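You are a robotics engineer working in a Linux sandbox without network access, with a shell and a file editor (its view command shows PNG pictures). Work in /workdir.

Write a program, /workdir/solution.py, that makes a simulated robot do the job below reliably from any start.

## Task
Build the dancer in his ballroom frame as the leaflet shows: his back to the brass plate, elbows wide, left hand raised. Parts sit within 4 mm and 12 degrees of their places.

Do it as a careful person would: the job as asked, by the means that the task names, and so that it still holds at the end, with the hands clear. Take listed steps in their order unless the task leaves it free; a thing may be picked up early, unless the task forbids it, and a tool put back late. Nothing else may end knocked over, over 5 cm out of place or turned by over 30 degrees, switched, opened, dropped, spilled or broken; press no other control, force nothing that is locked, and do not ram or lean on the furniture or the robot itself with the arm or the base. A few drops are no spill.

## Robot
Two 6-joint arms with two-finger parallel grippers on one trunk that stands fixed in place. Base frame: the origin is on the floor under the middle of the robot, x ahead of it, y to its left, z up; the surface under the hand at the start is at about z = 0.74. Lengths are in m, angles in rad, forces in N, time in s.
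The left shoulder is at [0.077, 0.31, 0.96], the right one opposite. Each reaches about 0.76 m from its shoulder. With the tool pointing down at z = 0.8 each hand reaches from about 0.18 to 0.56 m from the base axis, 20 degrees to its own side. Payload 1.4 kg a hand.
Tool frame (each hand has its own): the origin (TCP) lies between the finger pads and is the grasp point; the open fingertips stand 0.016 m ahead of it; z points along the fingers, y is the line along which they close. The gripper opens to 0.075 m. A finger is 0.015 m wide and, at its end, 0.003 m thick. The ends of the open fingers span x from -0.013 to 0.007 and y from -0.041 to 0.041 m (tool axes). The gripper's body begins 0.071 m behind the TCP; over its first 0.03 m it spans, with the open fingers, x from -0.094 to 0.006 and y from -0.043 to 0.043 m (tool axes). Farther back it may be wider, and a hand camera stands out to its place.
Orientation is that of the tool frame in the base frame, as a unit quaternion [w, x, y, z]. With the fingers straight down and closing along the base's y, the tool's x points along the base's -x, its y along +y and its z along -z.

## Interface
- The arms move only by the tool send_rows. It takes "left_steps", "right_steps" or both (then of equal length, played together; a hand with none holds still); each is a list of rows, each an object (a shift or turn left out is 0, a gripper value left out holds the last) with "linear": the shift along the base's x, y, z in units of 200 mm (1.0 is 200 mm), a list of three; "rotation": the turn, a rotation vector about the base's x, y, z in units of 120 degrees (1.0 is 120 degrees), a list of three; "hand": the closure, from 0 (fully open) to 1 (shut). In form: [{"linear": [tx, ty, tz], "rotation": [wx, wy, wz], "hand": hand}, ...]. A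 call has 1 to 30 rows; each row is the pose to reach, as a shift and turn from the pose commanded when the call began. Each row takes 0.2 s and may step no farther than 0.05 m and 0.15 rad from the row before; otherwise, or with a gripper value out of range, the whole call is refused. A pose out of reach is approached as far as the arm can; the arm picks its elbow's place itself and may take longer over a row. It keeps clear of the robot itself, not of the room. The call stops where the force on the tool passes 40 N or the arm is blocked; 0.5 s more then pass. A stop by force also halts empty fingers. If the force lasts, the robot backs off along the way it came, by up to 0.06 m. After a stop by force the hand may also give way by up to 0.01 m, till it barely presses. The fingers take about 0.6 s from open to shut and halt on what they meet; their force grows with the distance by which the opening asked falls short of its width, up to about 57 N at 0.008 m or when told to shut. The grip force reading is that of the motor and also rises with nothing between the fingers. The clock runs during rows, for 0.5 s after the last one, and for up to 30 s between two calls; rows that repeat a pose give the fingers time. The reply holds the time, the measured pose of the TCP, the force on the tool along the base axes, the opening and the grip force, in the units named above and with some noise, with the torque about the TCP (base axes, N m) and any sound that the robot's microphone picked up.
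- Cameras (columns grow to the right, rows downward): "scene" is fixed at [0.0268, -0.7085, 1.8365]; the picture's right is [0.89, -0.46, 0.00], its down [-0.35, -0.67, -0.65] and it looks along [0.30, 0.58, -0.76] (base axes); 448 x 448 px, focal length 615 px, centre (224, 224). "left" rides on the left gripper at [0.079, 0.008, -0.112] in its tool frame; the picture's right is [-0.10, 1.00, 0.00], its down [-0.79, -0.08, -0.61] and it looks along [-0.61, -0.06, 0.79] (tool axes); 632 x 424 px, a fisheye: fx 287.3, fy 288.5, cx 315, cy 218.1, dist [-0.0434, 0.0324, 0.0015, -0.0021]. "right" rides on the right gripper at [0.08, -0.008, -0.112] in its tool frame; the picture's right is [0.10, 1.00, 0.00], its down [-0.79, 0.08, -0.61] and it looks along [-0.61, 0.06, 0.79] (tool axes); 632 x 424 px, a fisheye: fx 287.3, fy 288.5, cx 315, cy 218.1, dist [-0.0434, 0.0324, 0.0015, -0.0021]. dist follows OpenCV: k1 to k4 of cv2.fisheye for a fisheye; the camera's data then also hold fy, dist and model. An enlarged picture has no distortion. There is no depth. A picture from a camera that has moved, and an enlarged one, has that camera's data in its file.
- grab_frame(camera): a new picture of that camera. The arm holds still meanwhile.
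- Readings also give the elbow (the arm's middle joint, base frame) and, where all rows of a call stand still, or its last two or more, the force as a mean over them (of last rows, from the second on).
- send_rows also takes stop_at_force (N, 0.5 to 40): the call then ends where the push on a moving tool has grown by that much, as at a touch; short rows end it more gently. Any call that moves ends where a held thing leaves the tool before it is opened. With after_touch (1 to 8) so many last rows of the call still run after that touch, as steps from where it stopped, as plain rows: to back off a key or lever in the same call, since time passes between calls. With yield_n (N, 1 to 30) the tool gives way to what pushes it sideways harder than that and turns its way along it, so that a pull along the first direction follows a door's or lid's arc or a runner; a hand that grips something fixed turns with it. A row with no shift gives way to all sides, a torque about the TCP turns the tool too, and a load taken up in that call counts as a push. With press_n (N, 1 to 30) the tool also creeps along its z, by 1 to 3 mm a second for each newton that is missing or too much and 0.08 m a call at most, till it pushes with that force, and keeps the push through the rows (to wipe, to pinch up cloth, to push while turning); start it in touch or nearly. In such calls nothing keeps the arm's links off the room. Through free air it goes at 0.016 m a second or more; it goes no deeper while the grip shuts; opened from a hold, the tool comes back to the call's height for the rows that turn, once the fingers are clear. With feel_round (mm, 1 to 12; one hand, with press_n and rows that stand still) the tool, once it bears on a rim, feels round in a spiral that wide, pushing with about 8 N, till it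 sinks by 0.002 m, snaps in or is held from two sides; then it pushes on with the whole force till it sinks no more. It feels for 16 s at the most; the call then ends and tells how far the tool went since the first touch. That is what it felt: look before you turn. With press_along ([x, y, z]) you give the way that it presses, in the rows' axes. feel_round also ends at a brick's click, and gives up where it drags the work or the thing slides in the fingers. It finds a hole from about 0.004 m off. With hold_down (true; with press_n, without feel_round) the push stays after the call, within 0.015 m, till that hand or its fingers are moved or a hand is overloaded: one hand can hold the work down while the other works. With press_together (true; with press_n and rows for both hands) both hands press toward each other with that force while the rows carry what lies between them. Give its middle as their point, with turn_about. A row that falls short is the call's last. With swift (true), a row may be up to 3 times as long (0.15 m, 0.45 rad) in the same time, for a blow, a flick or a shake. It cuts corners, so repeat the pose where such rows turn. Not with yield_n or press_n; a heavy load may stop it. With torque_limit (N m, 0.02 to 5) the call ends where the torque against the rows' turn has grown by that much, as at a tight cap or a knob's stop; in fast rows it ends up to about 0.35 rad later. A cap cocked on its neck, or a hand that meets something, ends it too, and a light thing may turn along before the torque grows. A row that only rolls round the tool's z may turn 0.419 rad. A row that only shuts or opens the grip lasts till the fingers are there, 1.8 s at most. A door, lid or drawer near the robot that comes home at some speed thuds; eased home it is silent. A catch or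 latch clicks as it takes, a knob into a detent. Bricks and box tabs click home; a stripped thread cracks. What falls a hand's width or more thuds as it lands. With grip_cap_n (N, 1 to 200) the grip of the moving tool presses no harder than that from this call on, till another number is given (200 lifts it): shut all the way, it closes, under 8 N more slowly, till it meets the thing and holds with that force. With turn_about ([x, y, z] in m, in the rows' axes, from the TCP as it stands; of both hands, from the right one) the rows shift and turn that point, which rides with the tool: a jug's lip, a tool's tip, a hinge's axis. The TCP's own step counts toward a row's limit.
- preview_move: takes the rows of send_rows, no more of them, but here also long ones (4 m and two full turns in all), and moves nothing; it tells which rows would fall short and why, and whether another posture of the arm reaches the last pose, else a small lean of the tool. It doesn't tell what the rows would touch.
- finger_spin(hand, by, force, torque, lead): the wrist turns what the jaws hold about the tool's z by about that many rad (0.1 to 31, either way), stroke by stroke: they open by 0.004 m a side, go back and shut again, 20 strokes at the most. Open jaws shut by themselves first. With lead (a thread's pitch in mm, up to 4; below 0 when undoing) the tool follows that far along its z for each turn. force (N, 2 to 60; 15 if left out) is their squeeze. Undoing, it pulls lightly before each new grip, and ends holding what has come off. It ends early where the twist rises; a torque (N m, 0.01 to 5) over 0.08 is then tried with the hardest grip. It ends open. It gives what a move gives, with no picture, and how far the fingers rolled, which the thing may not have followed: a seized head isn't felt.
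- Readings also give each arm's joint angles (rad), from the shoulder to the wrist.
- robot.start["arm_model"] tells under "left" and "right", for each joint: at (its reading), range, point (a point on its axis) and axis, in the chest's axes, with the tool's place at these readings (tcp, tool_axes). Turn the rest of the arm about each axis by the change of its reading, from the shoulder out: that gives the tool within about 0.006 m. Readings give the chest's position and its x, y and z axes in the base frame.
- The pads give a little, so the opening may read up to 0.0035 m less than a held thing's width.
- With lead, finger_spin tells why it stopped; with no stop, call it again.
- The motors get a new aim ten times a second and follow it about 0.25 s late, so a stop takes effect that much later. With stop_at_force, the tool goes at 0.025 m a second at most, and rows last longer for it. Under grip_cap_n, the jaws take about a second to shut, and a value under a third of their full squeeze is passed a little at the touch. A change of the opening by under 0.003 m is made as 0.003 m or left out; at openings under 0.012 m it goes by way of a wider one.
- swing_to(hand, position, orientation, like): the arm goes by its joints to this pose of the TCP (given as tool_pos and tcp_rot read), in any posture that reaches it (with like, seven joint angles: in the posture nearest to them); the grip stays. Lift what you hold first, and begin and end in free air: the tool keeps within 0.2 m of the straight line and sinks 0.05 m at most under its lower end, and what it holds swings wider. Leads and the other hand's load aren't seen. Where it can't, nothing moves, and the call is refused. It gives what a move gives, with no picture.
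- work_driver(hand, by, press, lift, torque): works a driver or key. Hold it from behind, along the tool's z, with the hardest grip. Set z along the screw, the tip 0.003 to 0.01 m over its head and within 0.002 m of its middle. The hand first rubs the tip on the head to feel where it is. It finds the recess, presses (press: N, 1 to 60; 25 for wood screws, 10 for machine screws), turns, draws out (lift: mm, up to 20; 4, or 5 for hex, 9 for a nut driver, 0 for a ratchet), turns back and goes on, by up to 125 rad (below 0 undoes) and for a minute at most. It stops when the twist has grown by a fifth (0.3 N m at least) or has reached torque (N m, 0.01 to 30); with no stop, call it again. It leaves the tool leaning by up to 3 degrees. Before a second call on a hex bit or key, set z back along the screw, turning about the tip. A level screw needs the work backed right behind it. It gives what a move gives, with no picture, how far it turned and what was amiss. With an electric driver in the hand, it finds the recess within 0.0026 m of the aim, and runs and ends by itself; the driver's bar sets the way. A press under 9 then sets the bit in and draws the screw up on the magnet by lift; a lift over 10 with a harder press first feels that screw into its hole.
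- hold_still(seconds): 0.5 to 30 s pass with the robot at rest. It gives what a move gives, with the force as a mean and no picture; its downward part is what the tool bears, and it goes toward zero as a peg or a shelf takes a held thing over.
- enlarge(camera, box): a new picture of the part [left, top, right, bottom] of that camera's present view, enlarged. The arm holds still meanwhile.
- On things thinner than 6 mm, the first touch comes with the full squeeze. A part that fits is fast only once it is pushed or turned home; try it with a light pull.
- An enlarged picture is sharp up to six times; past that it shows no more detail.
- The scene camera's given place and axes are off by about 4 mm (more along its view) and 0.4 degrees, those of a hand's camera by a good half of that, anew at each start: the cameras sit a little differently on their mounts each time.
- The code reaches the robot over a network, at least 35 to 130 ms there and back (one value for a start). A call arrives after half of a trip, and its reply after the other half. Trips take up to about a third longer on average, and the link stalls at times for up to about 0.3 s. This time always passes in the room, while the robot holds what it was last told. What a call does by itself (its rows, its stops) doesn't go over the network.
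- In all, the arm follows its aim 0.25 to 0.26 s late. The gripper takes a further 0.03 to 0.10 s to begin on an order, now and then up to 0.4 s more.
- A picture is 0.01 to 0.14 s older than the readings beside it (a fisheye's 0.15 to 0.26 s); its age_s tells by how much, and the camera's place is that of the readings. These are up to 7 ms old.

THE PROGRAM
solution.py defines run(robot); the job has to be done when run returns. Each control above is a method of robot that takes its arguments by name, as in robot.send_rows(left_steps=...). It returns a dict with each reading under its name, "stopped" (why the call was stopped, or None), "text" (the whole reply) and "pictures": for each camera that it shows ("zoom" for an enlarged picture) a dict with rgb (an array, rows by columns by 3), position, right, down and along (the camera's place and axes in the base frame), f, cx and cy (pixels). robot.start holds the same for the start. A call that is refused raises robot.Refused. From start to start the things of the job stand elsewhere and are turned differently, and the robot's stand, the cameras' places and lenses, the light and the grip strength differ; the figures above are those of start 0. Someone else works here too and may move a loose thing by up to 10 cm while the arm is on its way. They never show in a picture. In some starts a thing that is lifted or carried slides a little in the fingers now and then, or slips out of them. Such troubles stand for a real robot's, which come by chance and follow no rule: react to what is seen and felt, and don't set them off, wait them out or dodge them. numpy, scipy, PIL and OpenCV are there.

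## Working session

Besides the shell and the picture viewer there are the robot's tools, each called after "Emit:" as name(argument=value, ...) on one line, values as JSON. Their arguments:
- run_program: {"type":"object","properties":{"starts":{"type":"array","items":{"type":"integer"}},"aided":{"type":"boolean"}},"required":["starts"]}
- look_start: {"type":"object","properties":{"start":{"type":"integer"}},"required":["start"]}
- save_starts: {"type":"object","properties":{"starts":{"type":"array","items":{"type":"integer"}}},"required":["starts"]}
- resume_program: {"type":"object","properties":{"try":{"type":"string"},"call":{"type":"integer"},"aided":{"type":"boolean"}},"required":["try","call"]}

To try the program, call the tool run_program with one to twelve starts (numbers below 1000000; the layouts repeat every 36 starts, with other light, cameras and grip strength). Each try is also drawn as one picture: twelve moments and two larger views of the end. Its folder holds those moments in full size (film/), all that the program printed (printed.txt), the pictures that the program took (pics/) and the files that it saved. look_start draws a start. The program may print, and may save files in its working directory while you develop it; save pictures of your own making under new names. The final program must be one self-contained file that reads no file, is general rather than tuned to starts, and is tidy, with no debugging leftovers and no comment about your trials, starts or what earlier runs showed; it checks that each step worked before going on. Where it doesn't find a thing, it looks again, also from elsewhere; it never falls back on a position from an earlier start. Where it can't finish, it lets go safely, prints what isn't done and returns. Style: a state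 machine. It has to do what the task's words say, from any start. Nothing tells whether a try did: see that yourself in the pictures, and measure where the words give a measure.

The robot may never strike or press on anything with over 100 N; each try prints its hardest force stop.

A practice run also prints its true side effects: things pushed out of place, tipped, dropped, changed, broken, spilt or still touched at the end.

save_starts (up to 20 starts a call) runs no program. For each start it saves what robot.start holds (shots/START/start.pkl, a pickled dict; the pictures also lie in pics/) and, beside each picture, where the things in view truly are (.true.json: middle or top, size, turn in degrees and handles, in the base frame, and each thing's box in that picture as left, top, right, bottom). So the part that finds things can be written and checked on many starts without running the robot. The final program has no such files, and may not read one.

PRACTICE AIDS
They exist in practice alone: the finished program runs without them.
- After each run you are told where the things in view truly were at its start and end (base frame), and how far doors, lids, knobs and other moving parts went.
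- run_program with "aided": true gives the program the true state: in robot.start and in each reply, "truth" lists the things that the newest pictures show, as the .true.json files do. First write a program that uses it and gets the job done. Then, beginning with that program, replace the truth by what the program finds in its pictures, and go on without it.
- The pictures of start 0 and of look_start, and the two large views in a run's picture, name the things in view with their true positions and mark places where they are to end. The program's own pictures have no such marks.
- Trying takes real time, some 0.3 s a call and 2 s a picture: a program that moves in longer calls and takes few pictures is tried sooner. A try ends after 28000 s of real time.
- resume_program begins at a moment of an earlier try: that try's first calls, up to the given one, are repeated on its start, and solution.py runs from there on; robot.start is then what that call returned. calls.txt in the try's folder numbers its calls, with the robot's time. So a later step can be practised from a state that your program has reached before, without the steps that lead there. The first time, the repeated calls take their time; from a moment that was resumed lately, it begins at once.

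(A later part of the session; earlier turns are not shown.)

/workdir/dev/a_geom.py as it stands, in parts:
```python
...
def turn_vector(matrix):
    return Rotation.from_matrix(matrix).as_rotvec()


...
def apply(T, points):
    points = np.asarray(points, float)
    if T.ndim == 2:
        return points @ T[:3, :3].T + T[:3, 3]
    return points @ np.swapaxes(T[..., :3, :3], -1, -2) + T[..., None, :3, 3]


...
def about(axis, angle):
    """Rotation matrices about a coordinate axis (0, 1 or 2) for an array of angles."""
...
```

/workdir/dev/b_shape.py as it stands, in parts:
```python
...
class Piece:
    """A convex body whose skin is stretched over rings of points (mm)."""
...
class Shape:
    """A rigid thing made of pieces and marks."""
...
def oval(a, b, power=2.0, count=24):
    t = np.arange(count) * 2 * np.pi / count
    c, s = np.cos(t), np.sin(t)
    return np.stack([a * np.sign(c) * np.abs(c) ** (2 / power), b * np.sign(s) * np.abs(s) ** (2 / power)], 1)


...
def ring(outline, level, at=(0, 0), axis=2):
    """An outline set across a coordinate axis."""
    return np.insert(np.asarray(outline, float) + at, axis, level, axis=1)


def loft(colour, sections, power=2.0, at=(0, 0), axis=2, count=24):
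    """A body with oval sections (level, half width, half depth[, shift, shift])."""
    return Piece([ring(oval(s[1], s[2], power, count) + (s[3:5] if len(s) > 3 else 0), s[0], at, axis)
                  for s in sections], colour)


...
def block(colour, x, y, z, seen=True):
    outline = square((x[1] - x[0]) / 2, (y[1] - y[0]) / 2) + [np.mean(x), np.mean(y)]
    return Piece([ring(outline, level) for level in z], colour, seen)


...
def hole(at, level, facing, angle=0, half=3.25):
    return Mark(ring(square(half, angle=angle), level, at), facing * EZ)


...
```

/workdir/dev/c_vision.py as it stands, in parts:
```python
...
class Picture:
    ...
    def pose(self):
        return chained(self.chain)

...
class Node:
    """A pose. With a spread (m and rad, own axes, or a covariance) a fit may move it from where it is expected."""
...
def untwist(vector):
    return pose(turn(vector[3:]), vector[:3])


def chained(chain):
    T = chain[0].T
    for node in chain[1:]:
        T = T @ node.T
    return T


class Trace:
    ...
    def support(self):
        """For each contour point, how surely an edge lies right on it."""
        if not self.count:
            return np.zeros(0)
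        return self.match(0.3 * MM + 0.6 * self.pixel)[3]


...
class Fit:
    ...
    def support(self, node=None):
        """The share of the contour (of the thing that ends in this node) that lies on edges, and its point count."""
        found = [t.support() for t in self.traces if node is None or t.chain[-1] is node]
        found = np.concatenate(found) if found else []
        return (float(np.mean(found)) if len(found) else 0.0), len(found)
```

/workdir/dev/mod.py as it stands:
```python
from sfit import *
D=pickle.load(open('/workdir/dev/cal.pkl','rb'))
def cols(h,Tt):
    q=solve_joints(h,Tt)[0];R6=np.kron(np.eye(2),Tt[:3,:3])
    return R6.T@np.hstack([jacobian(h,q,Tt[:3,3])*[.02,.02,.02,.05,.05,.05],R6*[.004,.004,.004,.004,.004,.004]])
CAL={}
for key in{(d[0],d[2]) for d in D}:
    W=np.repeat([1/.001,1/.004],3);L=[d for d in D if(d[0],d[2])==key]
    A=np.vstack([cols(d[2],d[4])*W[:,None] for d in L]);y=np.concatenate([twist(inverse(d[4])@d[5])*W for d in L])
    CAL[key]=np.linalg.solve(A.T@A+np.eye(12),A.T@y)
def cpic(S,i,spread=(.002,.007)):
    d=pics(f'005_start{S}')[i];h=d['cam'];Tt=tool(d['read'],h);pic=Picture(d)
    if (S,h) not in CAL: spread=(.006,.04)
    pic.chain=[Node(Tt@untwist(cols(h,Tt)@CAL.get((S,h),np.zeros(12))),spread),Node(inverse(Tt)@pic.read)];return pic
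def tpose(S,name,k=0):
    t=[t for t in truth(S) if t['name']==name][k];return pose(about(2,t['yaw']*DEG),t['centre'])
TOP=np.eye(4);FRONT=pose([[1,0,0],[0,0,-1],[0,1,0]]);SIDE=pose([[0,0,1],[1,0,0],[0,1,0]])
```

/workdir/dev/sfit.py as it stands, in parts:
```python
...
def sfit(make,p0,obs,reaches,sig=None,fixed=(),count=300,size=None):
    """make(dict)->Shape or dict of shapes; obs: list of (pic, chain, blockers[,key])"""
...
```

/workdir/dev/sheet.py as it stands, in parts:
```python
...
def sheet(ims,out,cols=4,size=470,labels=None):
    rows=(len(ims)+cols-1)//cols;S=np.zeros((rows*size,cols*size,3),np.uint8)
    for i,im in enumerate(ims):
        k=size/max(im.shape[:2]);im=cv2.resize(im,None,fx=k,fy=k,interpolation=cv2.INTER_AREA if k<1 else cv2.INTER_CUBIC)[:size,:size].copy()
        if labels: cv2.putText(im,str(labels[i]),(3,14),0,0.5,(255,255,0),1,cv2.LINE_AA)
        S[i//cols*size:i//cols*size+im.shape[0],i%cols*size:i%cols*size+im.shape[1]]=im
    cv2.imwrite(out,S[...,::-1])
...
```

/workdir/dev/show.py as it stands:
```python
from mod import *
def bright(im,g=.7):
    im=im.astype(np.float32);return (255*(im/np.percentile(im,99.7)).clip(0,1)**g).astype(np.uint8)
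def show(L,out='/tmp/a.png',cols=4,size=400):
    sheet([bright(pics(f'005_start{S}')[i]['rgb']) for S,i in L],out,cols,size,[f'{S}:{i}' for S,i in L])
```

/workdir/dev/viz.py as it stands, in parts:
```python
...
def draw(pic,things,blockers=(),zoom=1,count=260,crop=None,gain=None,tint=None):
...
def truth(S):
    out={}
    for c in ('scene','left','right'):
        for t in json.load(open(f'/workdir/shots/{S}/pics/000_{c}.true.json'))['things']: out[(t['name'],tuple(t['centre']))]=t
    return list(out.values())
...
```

View /tmp/a.png

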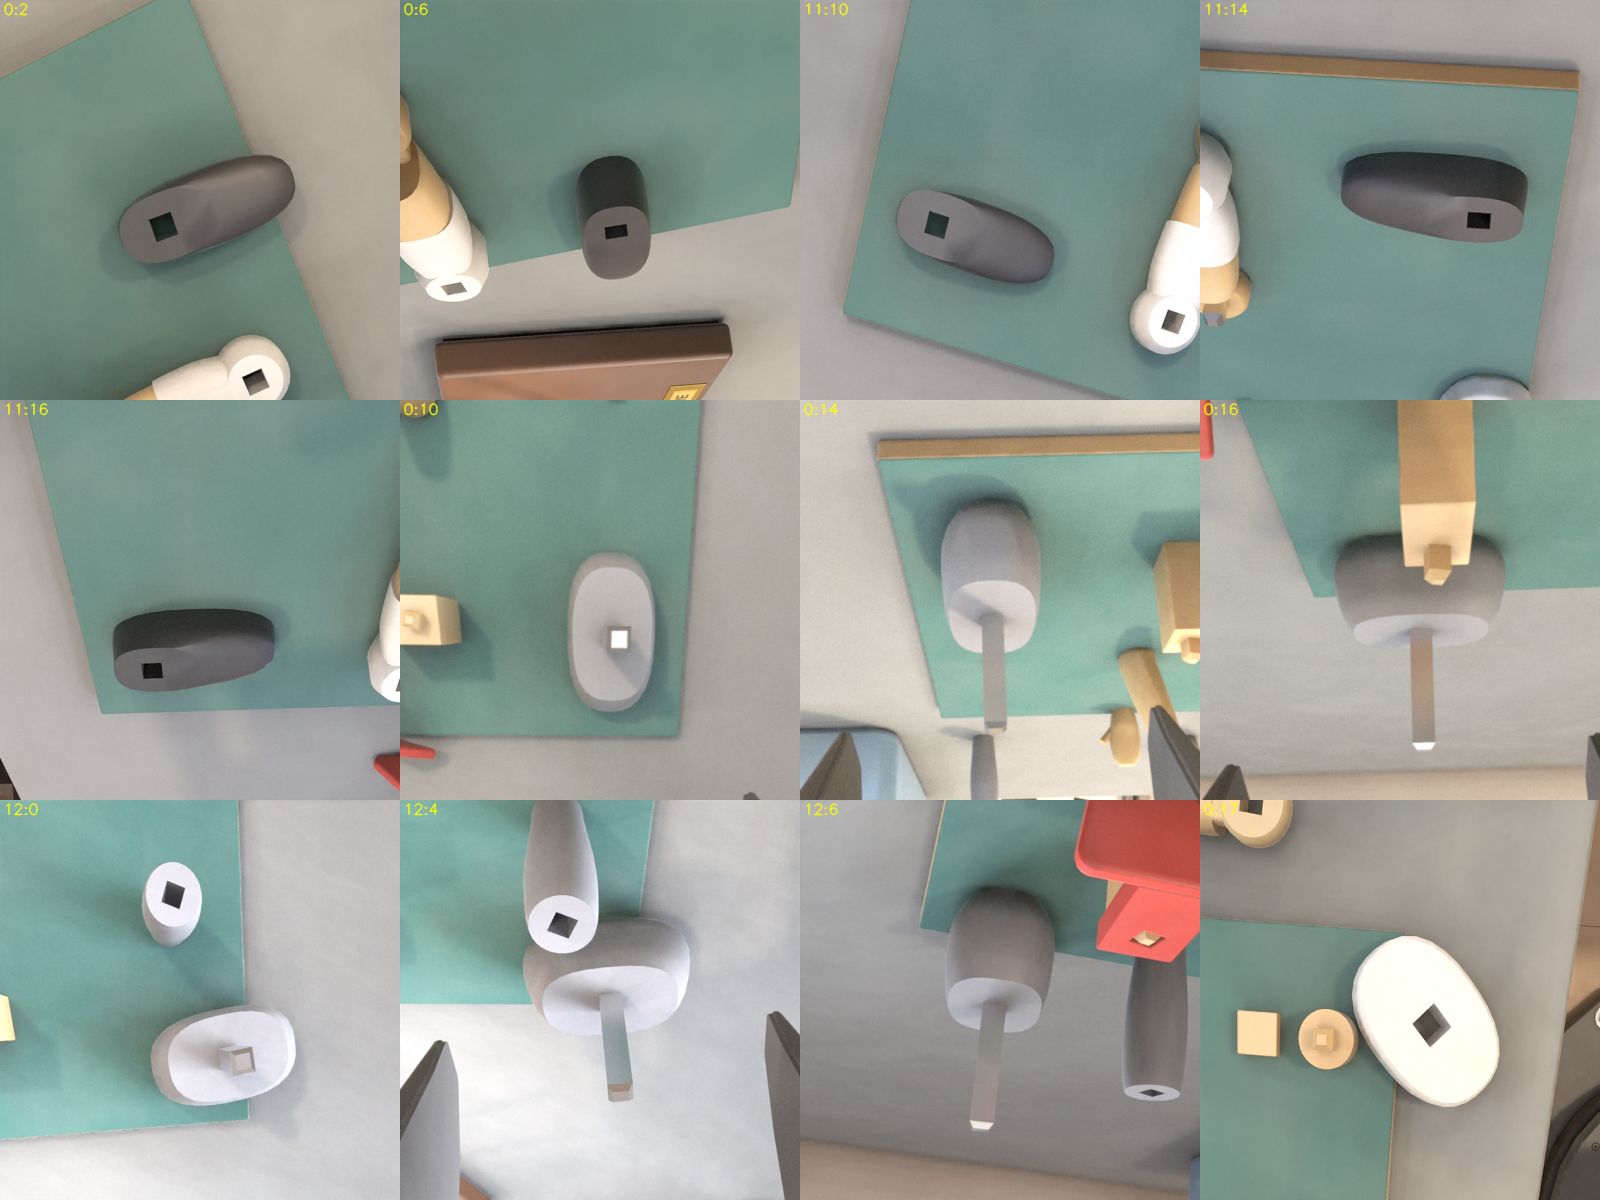

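```bash
cd /workdir/dev; cat > fp.py <<'E'
from show import *
def start_pose(S,name,k,shape,R=None):
    T=tpose(S,name,k)
    if R is not None: T[:3,:3]=T[:3,:3]@R
    return T@pose(position=-shape.middle)
def fitpart(make,p0,groups,size=None,sig=None,fixed=(),reaches=(.004,.003,.002,.002,.0015,.001,.001),out='/tmp/a.png',cols=4,px=400,pre=True,blockers=None):
    s=make(p0);obs=[];nodes=[]
    for S,idx,T,spread in groups:
        n=Node(T,spread);P=[cpic(S,i) for i in idx];nodes.append(n)
        if pre:
            best=(-1,)
            rng=np.random.default_rng(0);P0=[p.chain[0].T.copy() for p in P]
            for k in range(pre if pre is not True else 8):
                n.T=T@untwist(rng.normal(size=6)*np.repeat(spread,6//len(spread))*(k>0))
                for p,t in zip(P,P0): p.chain[0].T=t.copy()
                f=Fit([(p,[(s,[n])],[]) for p in P],(.01,.006,.004,.003,.002)[k%2:],140);sc=f.support()[0]
                if sc>best[0]: best=(sc,n.T.copy(),[p.chain[0].T.copy() for p in P])
            n.T=best[1]
            for p,t in zip(P,best[2]): p.chain[0].T=t
        obs+=[(p,[n],[]) for p in P]
    p=sfit(make,p0,obs,reaches,sig,fixed,size=None if size is None else np.array(size,float))
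    s=make(p);print('size',np.ptp(s.points,axis=0)/MM,'mid',s.middle/MM)
    for n in nodes: print('pose',n.T[:3,3]/MM,turn_vector(n.T[:3,:3])/DEG)
    sheet([draw(o[0],[(s,o[1])],crop=apply(chained(o[1]),s.hull),count=200) for o in obs],out,cols,px)
    return p,obs
UP=(.004,.004,.002,.02,.02,.1);ANY=(.005,.2)
E
cat > m_shoe.py <<'E'
from fp import *
def make(p):
    g=lambda a,b,y,pw:oval(a,b,pw,28)+[0,y]
    sole=Piece([ring(g(p['a0'],p['b0'],p['y0'],p['pw']),0),ring(g(p['a1'],p['b1'],p['y1'],p['pw']),5),ring(g(p['a2'],p['b2'],p['y2'],p['pw']),9),ring(g(p['a3'],p['b3'],p['y3'],p['pw']),p['h'])],BLACK)
    return Shape(sole,hole((0,0),p['h'],1,half=p['hh']),hole((0,0),0,-1))
p0=dict(a0=10,b0=25,y0=12.5,a1=10.5,b1=25,y1=12.5,a2=10,b2=20,y2=8,a3=9,b3=12,y3=0,h=14,hh=3.25,pw=2.5)
s=make(p0)
fitpart(make,p0,[(0,[2,6],start_pose(0,'toy shoe',1,s),UP),(11,[10,14,16],start_pose(11,'toy shoe',0,s),UP)],size=(21,51,14),sig=dict(pw=.3,b2=3,y2=3),cols=3,px=500)
E
python3 m_shoe.py
```

```text
a0=10.23(0.1) b0=25.58(0.1) y0=12.83(0.1) a1=10.49(0.1) b1=25.56(0.1) y1=12.90(0.1) a2=10.25(0.1) b2=25.11(0.1) y2=12.67(0.1) a3=8.99(0.1) b3=14.11(0.3) y3=2.16(0.3) h=13.99(0.1) hh=3.04(0.0) pw=2.60(0.0)
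support [0.91, 0.91, 0.91, 0.91, 0.91]
size [20.98 51.22 13.99] mid [ 0.   12.85  6.99]
pose [335.94  -7.73 749.21] [ 0.16 -0.34 -4.77]
pose [356.25 372.29 749.11] [  0.04   0.38 -89.75]
```

View /tmp/a.png

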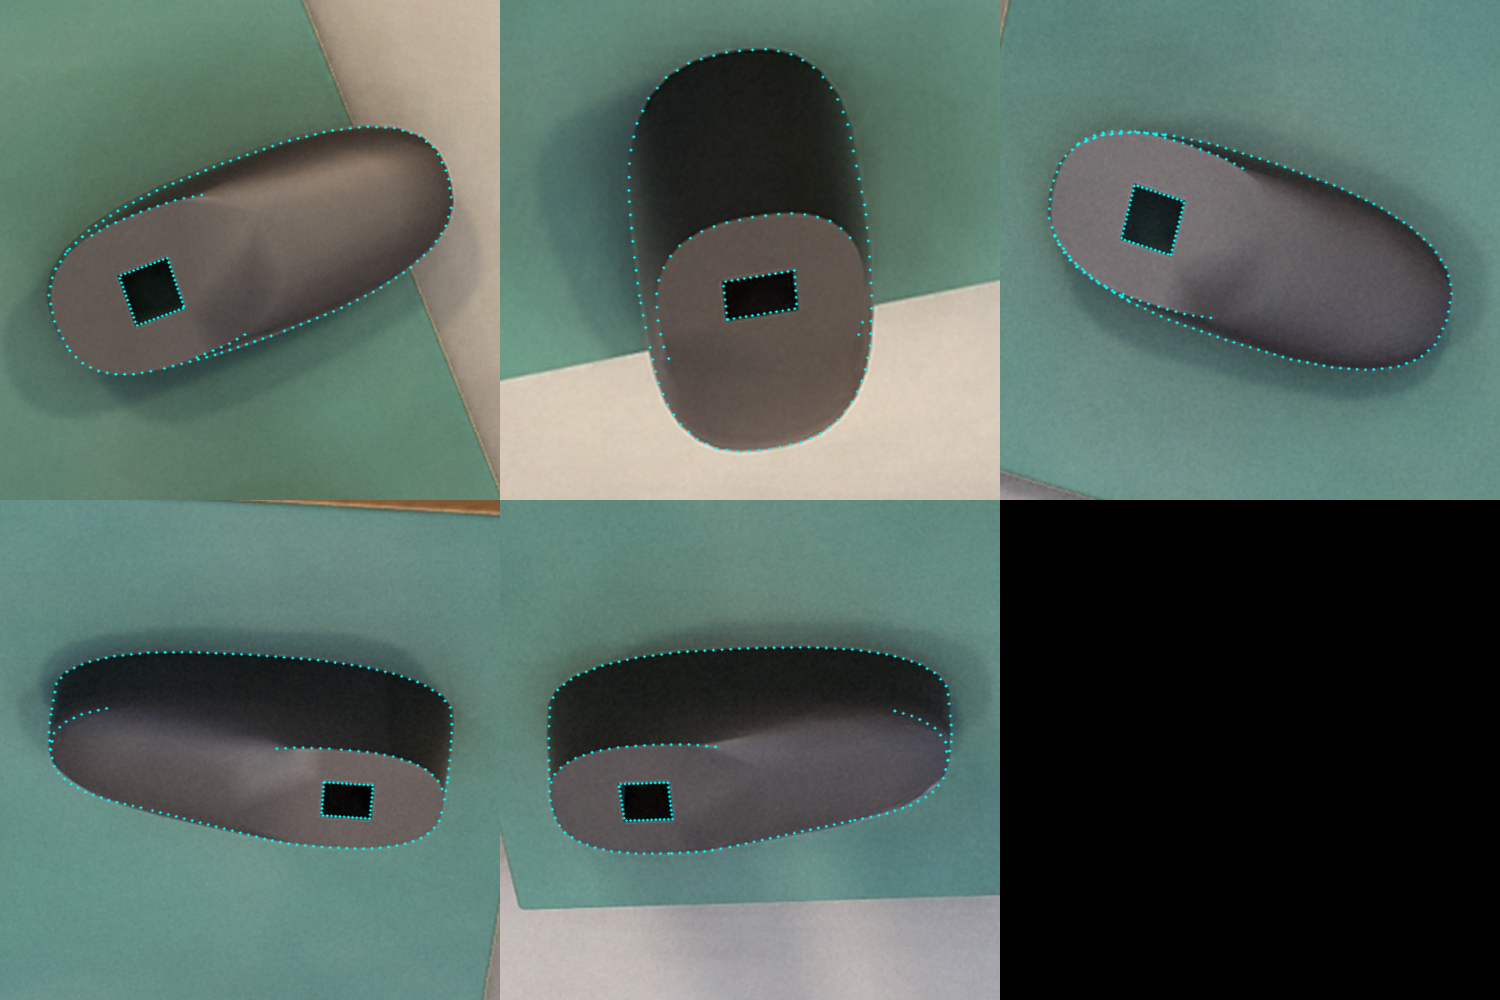

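```bash
cd /workdir/dev; cat > m_pelvis.py <<'E'
from fp import *
def make(p):
    body=loft(GREY,[(0,p['a0'],p['b0'],0,p['y0']),(p['z1'],p['a1'],p['b1'],0,p['y1']),(p['z2'],p['a2'],p['b2'],0,p['y2']),(p['z3'],p['a3'],p['b3'],0,p['y3']),(p['h'],p['a4'],p['b4'],0,p['y4'])],p['pw'],count=28)
    return Shape(body,peg((0,0),p['h'],p['top'],half=p['ph'],tip=(p['t0'],p['t1'])))
p0=dict(a0=28,b0=15,y0=0,z1=6,a1=30.5,b1=17.5,y1=0,z2=14,a2=31,b2=18.5,y2=0,z3=22,a3=29,b3=18,y3=0,h=30,a4=26,b4=17,y4=0,pw=2.6,top=74,ph=3,t0=1.3,t1=2.6)
s=make(p0)
fitpart(make,p0,[(0,[10,14,16],start_pose(0,'pelvis block',0,s),UP),(12,[0,4,6],start_pose(12,'pelvis block',0,s),UP),(11,[18,22,24],start_pose(11,'pelvis block',0,s),ANY)],size=(62,37,74),sig=dict(pw=.3,h=3),fixed=('z1','z2','z3'),cols=5,px=380,out='/tmp/a.png',pre=16)
def make(p):
    body=loft(WHITE,[(0,p['a']-p['e'],p['b']-p['e']),(p['ez'],p['a'],p['b']),(p['h']-p['ez'],p['a'],p['b']),(p['h'],p['a']-p['e'],p['b']-p['e'])],p['pw'],count=28)
    return Shape(body,hole((0,0),p['h'],1,half=p['hh']))
p0=dict(a=24.5,b=16.5,e=1,ez=2,h=11,pw=2.5,hh=3.1);s=make(p0)
fitpart(make,p0,[(0,[17,18],start_pose(0,'waist ring',1,s),ANY)],size=(49,33,11),sig=dict(pw=.3),cols=2,px=380,out='/tmp/b.png',pre=16)
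show([(0,9),(0,12),(0,15),(11,2),(11,6),(17,2),(17,5)],'/tmp/c.png')
E
python3 m_pelvis.py
```

```text
a0=28.34(0.2) b0=14.71(0.2) y0=-0.08(0.1) a1=31.08(0.1) b1=17.98(0.1) y1=0.10(0.1) a2=31.28(0.1) b2=18.56(0.1) y2=-0.02(0.1) a3=29.13(0.1) b3=18.14(0.1) y3=0.01(0.1) h=29.89(0.1) a4=24.55(0.1) b4=16.07(0.1) y4=0.01(0.1) pw=2.64(0.0) top=73.85(0.2) ph=3.99(0.0) t0=1.41(0.1) t1=2.05(0.2)
support [0.88, 0.87, 0.59, 0.88, 0.86, 0.87, 0.89, 0.81, 0.88]
size [62.56 37.12 73.85] mid [ 0.   -0.02 36.93]
pose [531.02 384.36 748.89] [  0.23   0.74 -90.05]
pose [564.37 362.06 748.43] [ 0.41 -0.    5.01]
pose [628.04 415.56 748.93] [ -9.15  19.17 -51.54]
a=24.47(0.1) b=16.57(0.1) e=0.24(0.1) ez=2.21(0.7) h=10.75(0.1) pw=2.34(0.0) hh=3.99(0.0)
support [0.91, 0.87]
size [48.93 33.15 10.75] mid [0.   0.   5.37]
pose [ 275.52 -162.74  749.1 ] [  5.54 -16.07 -45.37]
```

View /tmp/a.png

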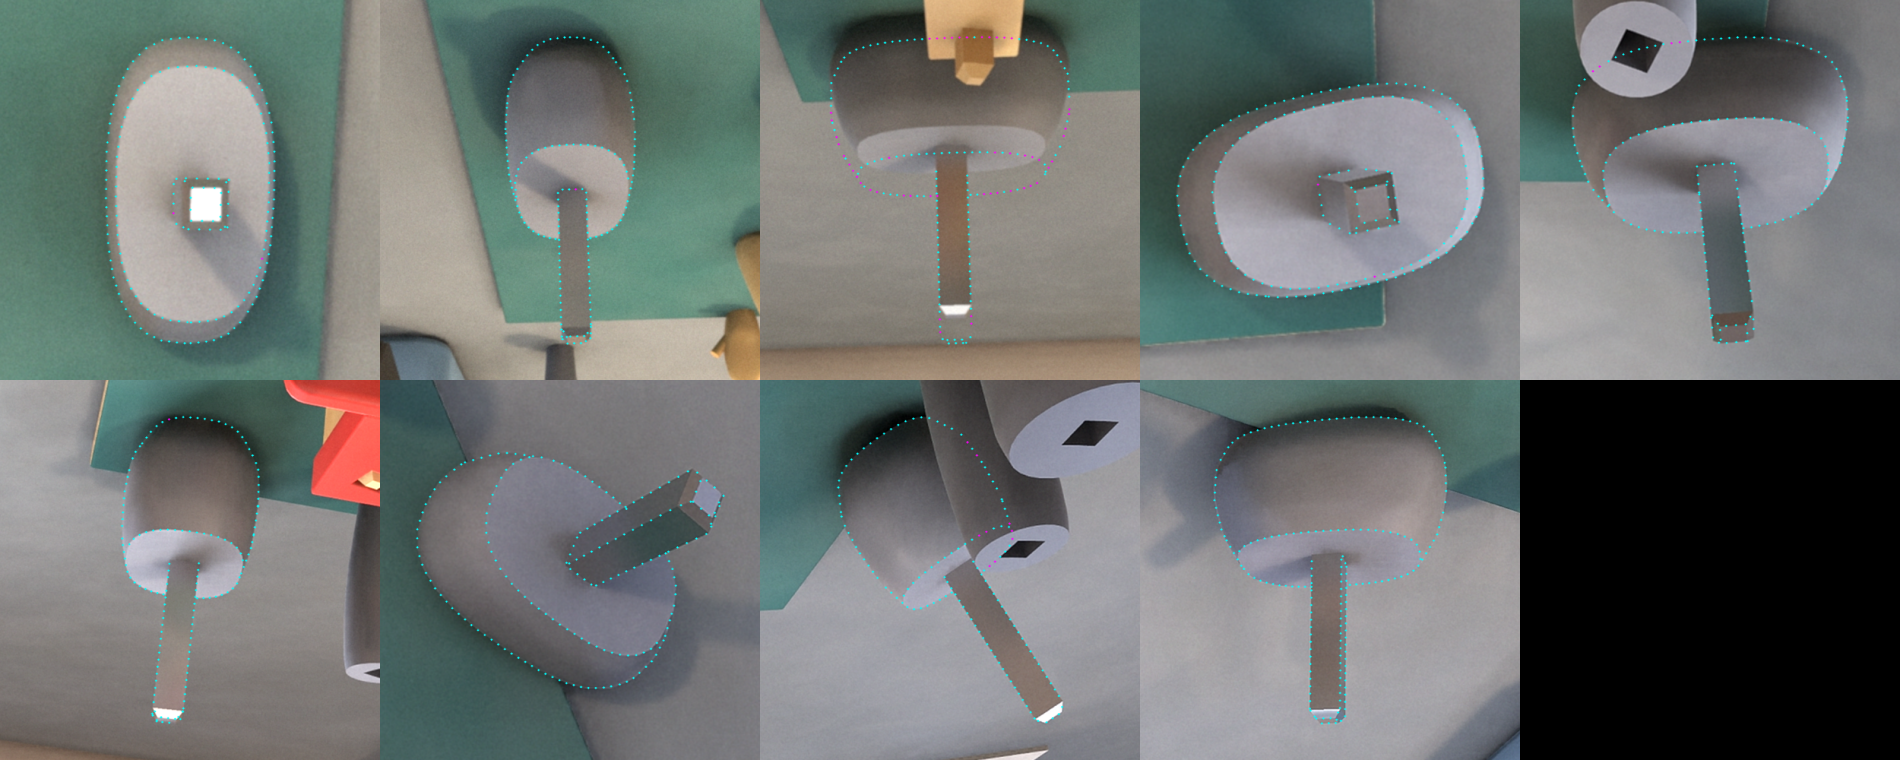

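View /tmp/b.png

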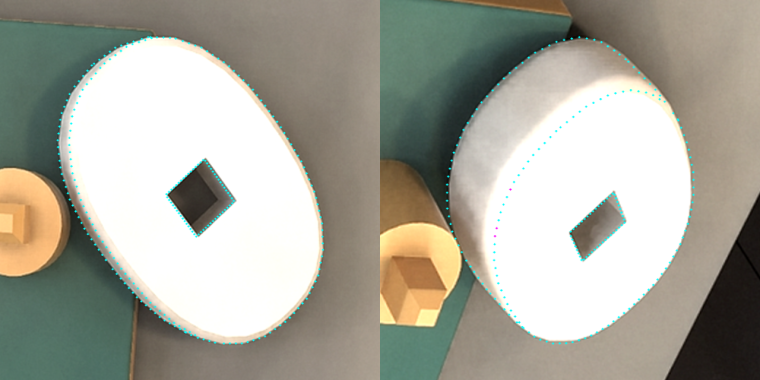

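View /tmp/c.png

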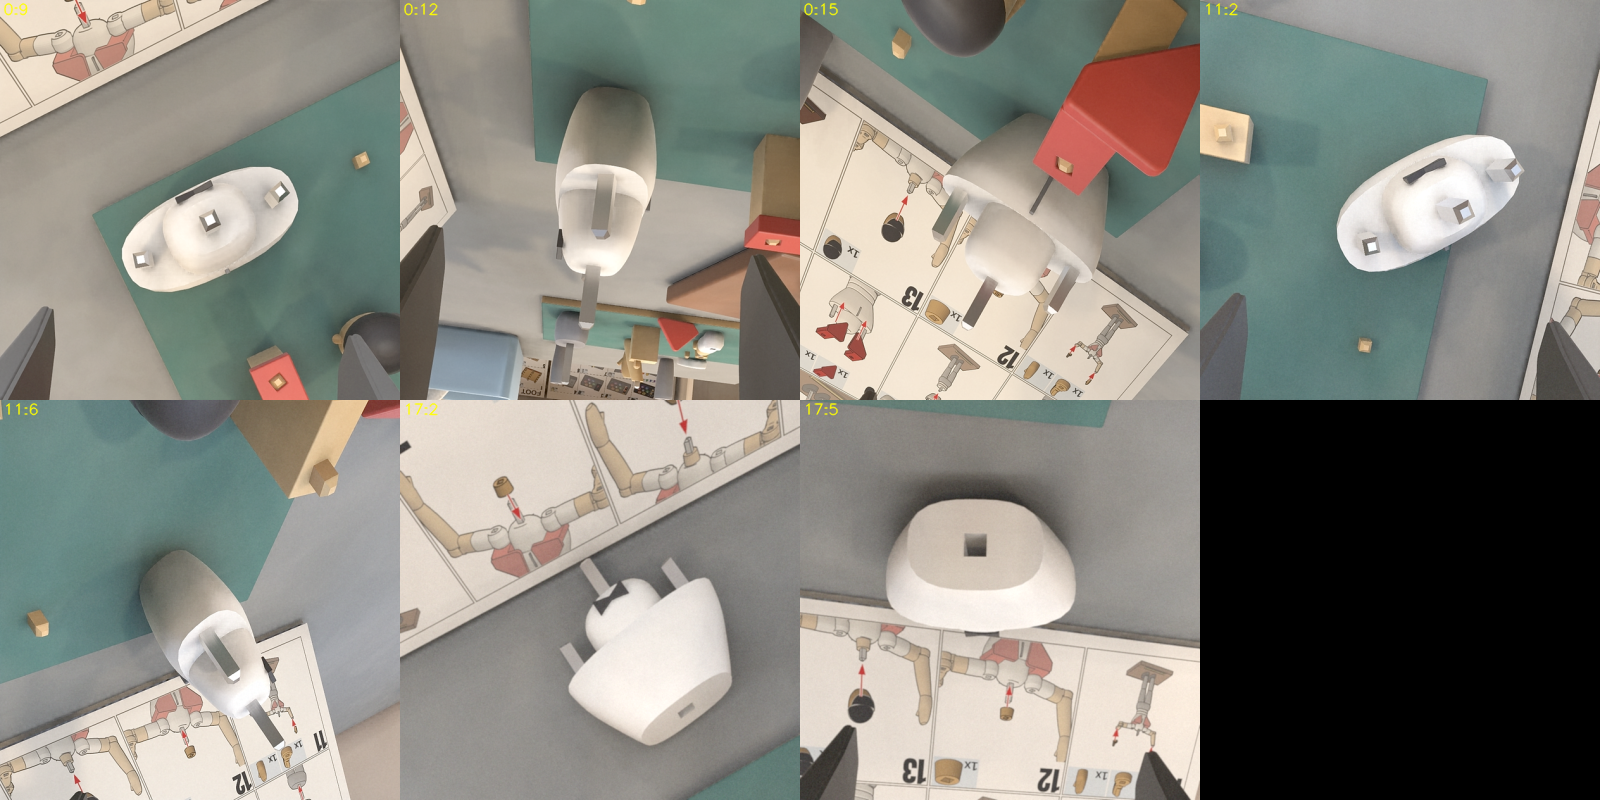

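```bash
cd /workdir/dev; cat > m_chest.py <<'E'
from fp import *
def make(p):
    body=loft(WHITE,[(0,p['a0'],p['b0']),(12,p['a1'],p['b1']),(26,p['a2'],p['b2']),(36,p['a3'],p['b3']),(p['h'],p['a4'],p['b4'])],p['pw'],count=28)
    dome=loft(WHITE,[(p['h'],p['da0'],p['db0']),(55,p['da1'],p['db1']),(63,p['da2'],p['db2']),(p['dh'],p['da3'],p['db3'])],p['dpw'])
    tie=[Piece([ring([[s*.5,p['tz']-1],[s*p['tw'],p['tz']-p['th']],[s*p['tw'],p['tz']+p['th']],[s*.5,p['tz']+1]],y,axis=1) for y in(p['ty']-2.5,p['ty'])],BLACK) for s in(-1,1)]
    return Shape(body,dome,*tie,peg((0,0),p['dh'],p['top'],half=p['nh'],tip=(p['t0'],p['t1'])),*[peg((s*p['sx'],p['sy']),p['h'],p['st'],angle=s*p['sa'],half=p['sh'],tip=(p['t0'],p['t1'])) for s in(-1,1)],hole((0,0),0,-1,half=p['hh']))
p0=dict(a0=25,b0=15.5,a1=31,b1=18,a2=37,b2=19.5,a3=40,b3=19.5,h=43,a4=40.5,b4=18,pw=2.5,da0=19,db0=16.5,da1=19,db1=16,da2=16,db2=14,dh=69,da3=11,db3=10,dpw=2.5,tz=57,tw=8,th=4,ty=19,top=94,nh=3,t0=1.3,t1=2.4,sx=31.5,sy=0,st=68,sa=15,sh=3,hh=4)
s=make(p0)
t=[t for t in truth(17) if t['name']=='chest block'][0];print(t)
G=[(0,[9,12,15],start_pose(0,'chest block',0,s),UP),(11,[2,6],start_pose(11,'chest block',0,s),UP)]
best=None
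P=[cpic(17,i) for i in(2,5)]
for yaw in range(0,360,15):
    T=pose(about(2,yaw*DEG)@about(0,100*DEG),t['centre'])@pose(position=-s.middle);n=Node(T,ANY)
    f=Fit([(p,[(s,[n])],[]) for p in [cpic(17,i) for i in(2,5)]],(.012,.008,.005,.003,.002),140);sc=f.support()[0]
    if best is None or sc>best[0]: best=(sc,n.T)
G.append((17,[2,5],best[1],ANY))
fitpart(make,p0,G,size=(81,41,94),sig=dict(pw=.3,dpw=.3,h=3,sa=2),cols=4,px=480,out='/tmp/a.png',pre=12)
show([(0,20),(0,21),(0,22),(11,9),(11,12),(11,15),(11,26),(11,30),(11,31),(12,2),(12,5),(12,7)],'/tmp/c.png')
E
python3 m_chest.py
```

```text
{'name': 'chest block', 'centre': [0.555, -0.008, 0.757], 'size': [0.081, 0.041, 0.094], 'yaw': 95.0, 'tilt': 102, 'foot_top_z': [0.727, 0.786], 'box': [368, 219, 382, 248]}
a0=24.35(0.1) b0=16.31(0.1) a1=30.66(0.1) b1=18.84(0.1) a2=36.93(0.1) b2=20.51(0.1) a3=40.00(0.1) b3=20.00(0.1) h=41.93(0.1) a4=40.81(0.1) b4=18.06(0.1) pw=2.72(0.0) da0=19.09(0.1) db0=17.66(0.1) da1=19.15(0.1) db1=15.87(0.1) da2=17.72(0.1) db2=13.34(0.2) dh=67.64(0.2) da3=11.42(0.4) db3=9.83(0.1) dpw=2.70(0.1) tz=59.29(0.2) tw=7.83(0.1) th=4.19(0.1) ty=15.82(0.1) top=93.71(0.2) nh=2.97(0.0) t0=1.45(0.1) t1=2.27(0.2) sx=30.71(0.1) sy=-0.00(0.0) st=65.80(0.2) sa=15.45(0.6) sh=3.00(0.0) hh=3.87(0.1)
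support [0.86, 0.9, 0.84, 0.87, 0.9, 0.87, 0.7]
size [81.61 41.02 93.71] mid [ 0.    0.   46.85]
pose [538.47 -24.38 749.94] [  0.72   0.34 -89.95]
pose [597.91 -37.44 748.27] [-0.29 -0.94 37.7 ]
pose [502.8  -16.9  764.01] [74.1  82.41 67.14]
```

View /tmp/a.png

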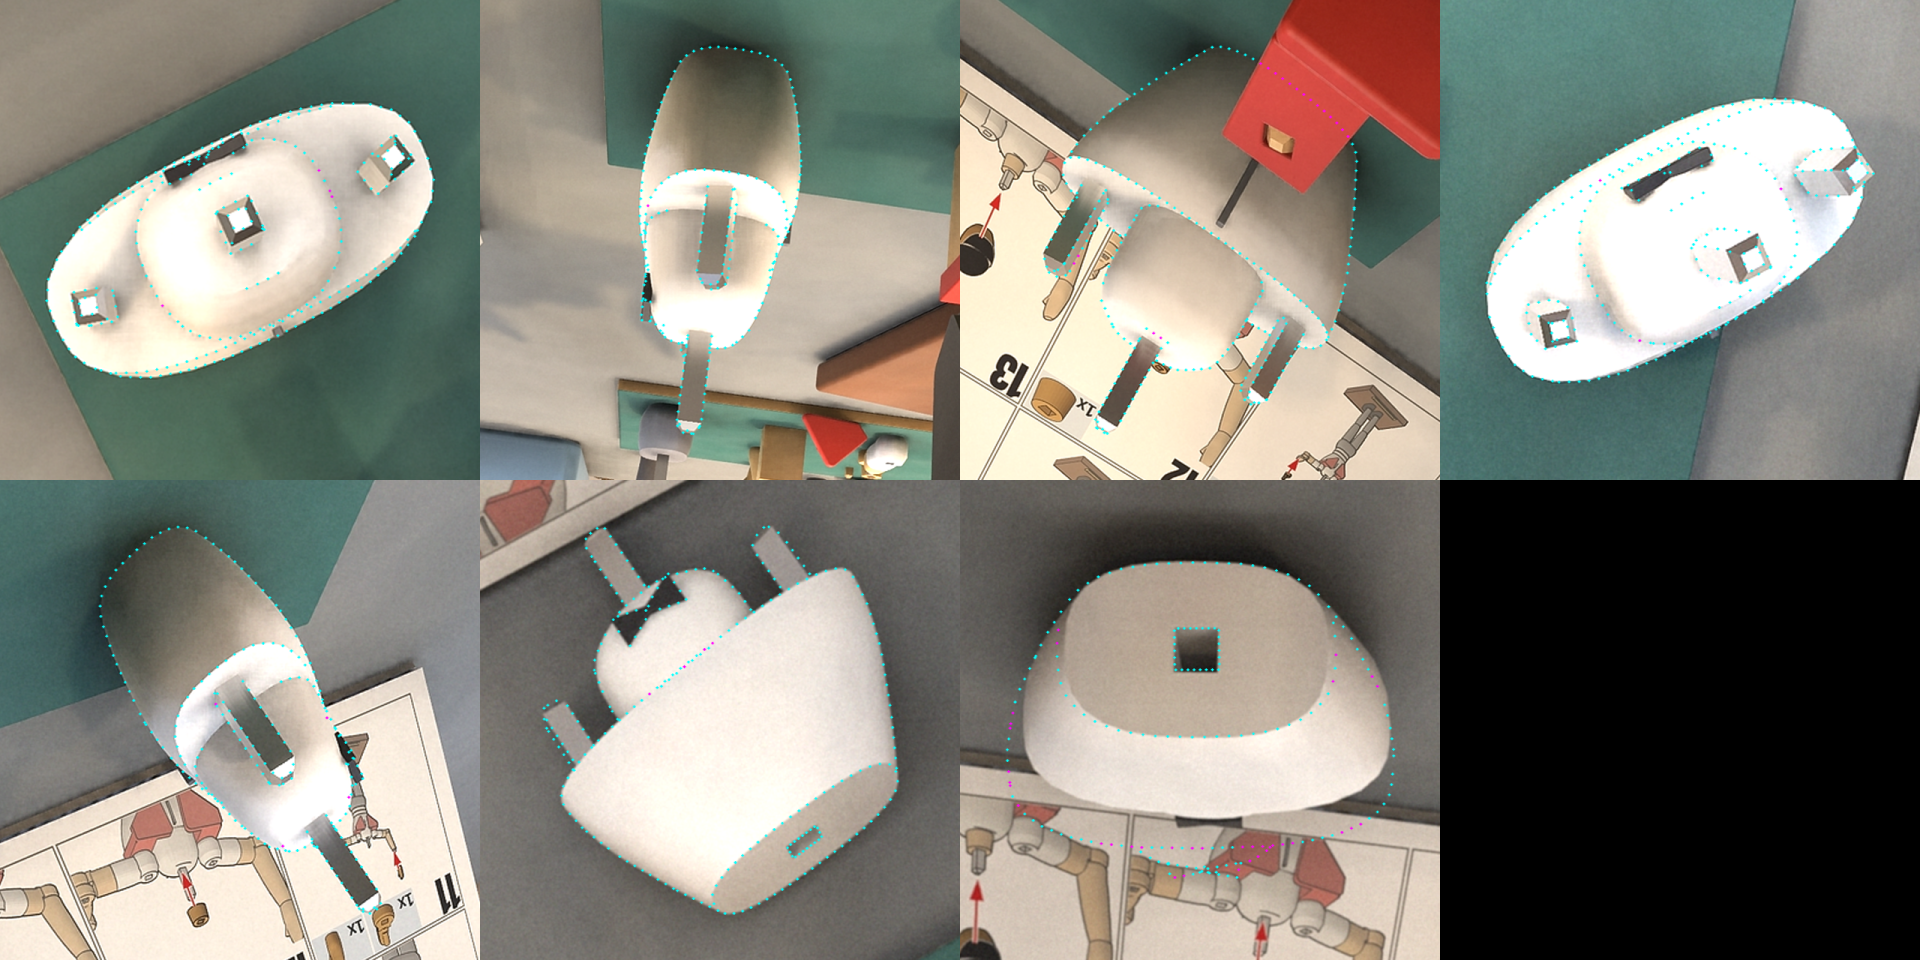

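View /tmp/c.png

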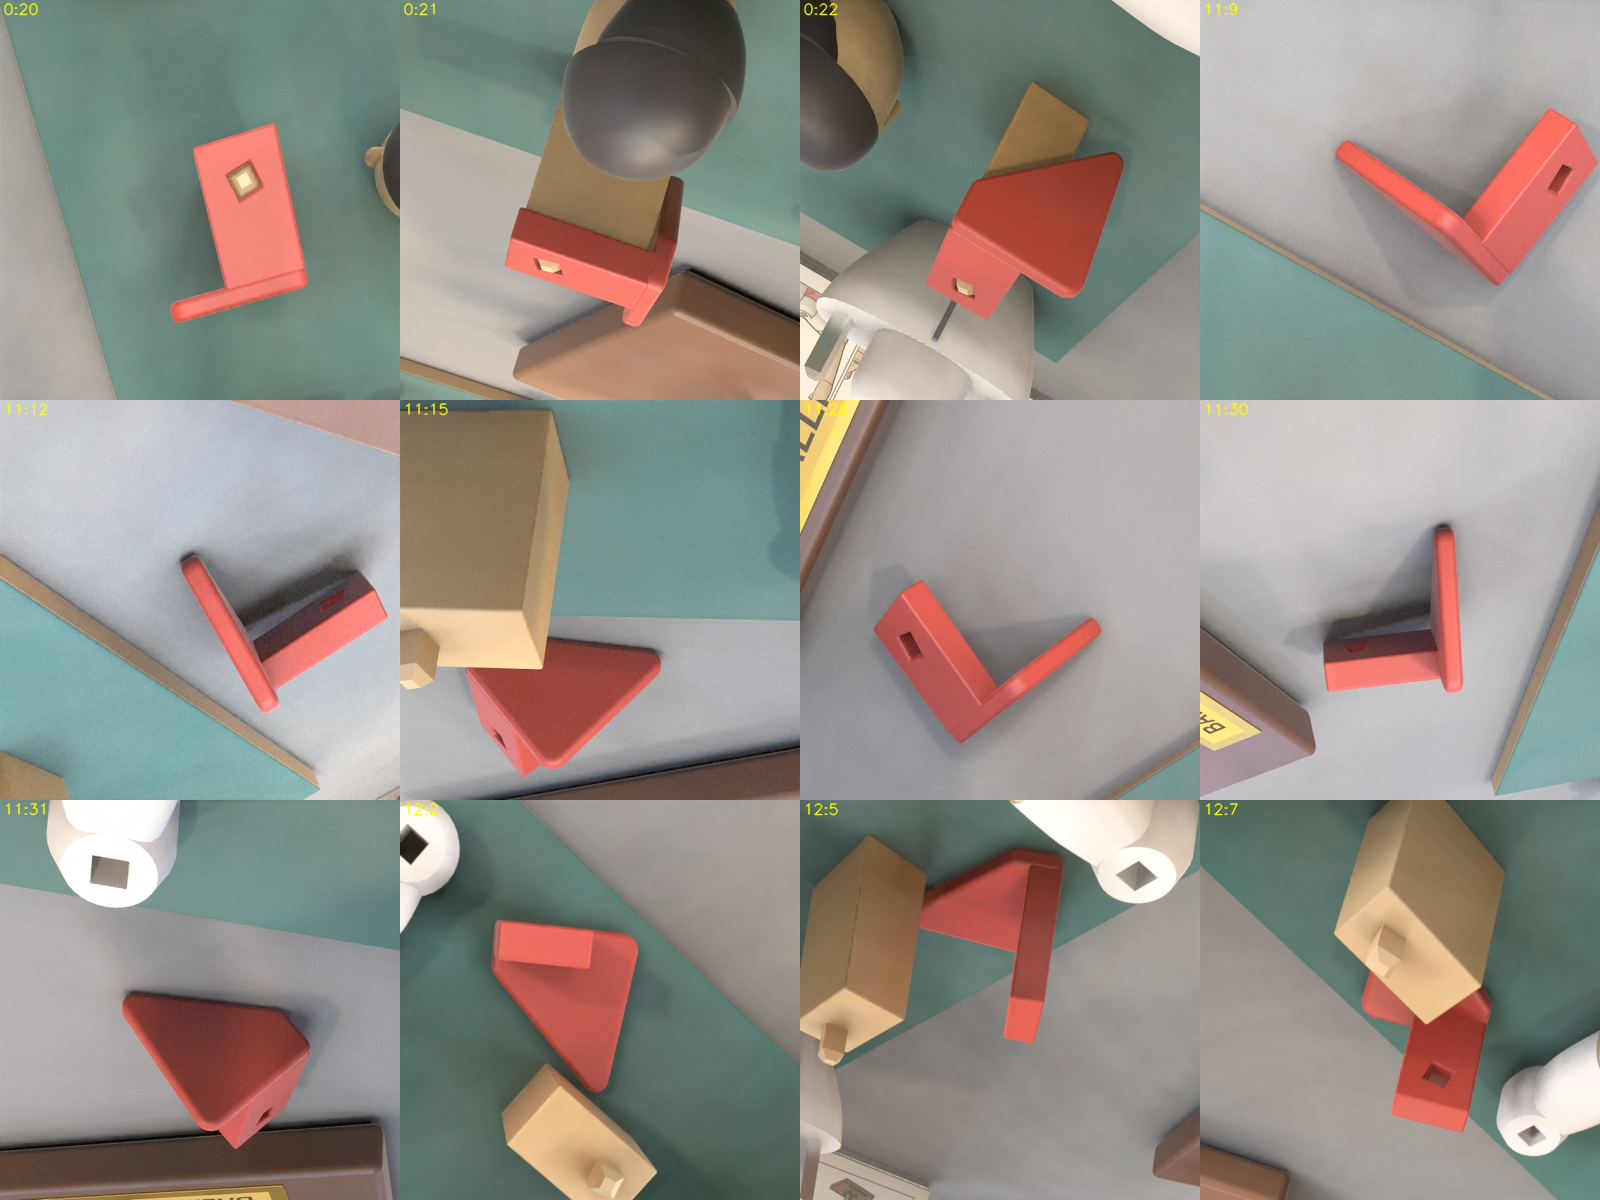

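```bash
cd /workdir/dev; cat >> fp.py <<'E'
def search(S,idx,s,centre,n=150,seed=0):
    """pose of a lying part by random restarts"""
    rng=np.random.default_rng(seed);P=[cpic(S,i) for i in idx];P0=[p.chain[0].T.copy() for p in P];res=[]
    for R in Rotation.random(n,random_state=seed).as_matrix():
        node=Node(pose(R,centre)@pose(position=-s.middle),(.02,.6))
        for p,t in zip(P,P0): p.chain[0].T=t.copy()
        f=Fit([(p,[(s,[node])],[]) for p in P],(.012,.009,.005,.003),70);res.append((f.support()[0],node.T))
    res.sort(key=lambda r:-r[0]);print([round(r[0],2) for r in res[:5]]);return res[0][1]
def tc(S,name,k=0): return [t for t in truth(S) if t['name']==name][k]['centre']
E
cat > m_scap.py <<'E'
from fp import *
def rounded(corners,radius,steps=4):
    """A convex polygon grown by a radius."""
    corners=np.asarray(corners,float);d=np.roll(corners,-1,0)-corners;ang=np.arctan2(-d[:,0],d[:,1])
    before=np.roll(ang,1);t=before[:,None]+((ang-before)%(2*np.pi))[:,None]*np.linspace(0,1,steps)
    return (corners[:,None]+radius*np.stack([np.cos(t),np.sin(t)],-1)).reshape(-1,2)
def mk(p,s):
    c=[[p['x0'],p['z0']],[p['x1'],p['z1']],[p['x2'],p['z2']],[p['x3'],p['z3']]]
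    blade=Piece([ring(rounded(c,p['r']-i)*[s,1],y,axis=1) for y,i in((p['ya'],p['e']),(p['ya']+1.2,0),(p['yb']-1.2,0),(p['yb'],p['e']))],RED)
    bar=block(RED,sorted((s*p['bx0'],s*p['bx1'])),(p['yb'],p['by']),(0,p['h']))
    return Shape(blade,bar,hole((0,0),p['h'],1,s*p['ang'],p['hh']),hole((0,0),0,-1,s*p['ang'],p['hh']))
p0=dict(x0=-20.5,z0=5.5,x1=-17,z1=-27.5,x2=7.5,z2=-1,x3=7.5,z3=5.5,r=2.5,e=1.2,ya=-26.2,yb=-21.7,bx0=-10,bx1=9.6,by=9.8,h=8,ang=15,hh=3.1)
s=mk(p0,1)
G=[(0,[20,21,22],start_pose(0,'right scapula',0,s),UP),(11,[9,12,15],search(11,[9,12],s,tc(11,'right scapula')),ANY),(12,[2,5,7],search(12,[2,5],s,tc(12,'right scapula')),ANY)]
fitpart(lambda p:mk(p,1),p0,G,size=(34,36,38),sig=dict(ang=2),cols=5,px=380,out='/tmp/a.png',pre=6)
show([(0,24),(0,25),(11,32),(11,34),(11,35),(0,26),(0,28),(11,17),(11,20),(11,23),(12,8),(12,10),(12,11),(0,29),(0,30),(0,32),(11,25),(11,28)],'/tmp/c.png',6,330)
E
time python3 m_scap.py
```

```text
[0.88, 0.88, 0.88, 0.88, 0.87]
[0.76, 0.76, 0.73, 0.69, 0.69]
x0=-20.97(0.2) z0=4.83(0.2) x1=-17.40(0.2) z1=-27.30(0.2) x2=6.68(0.2) z2=-2.29(0.2) x3=6.79(0.2) z3=4.93(0.1) r=3.01(0.1) e=0.10(0.1) ya=-26.30(0.1) yb=-22.49(0.1) bx0=-9.73(0.1) bx1=9.68(0.1) by=9.54(0.1) h=7.70(0.1) ang=15.27(1.1) hh=3.12(0.0)
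support [0.91, 0.86, 0.89, 0.88, 0.86, 0.81, 0.9, 0.8, 0.67]
size [33.76 35.84 38.24] mid [ -7.08  -8.38 -11.19]
pose [463.73 -24.35 786.66] [  0.55   0.68 -89.85]
pose [519.69  73.76 747.67] [ -1.74  45.31 -11.12]
pose [420.77  -5.57 774.64] [  32.78 -105.23 -106.24]
real	0m8.754s
user	0m9.620s
sys	0m0.196s
```

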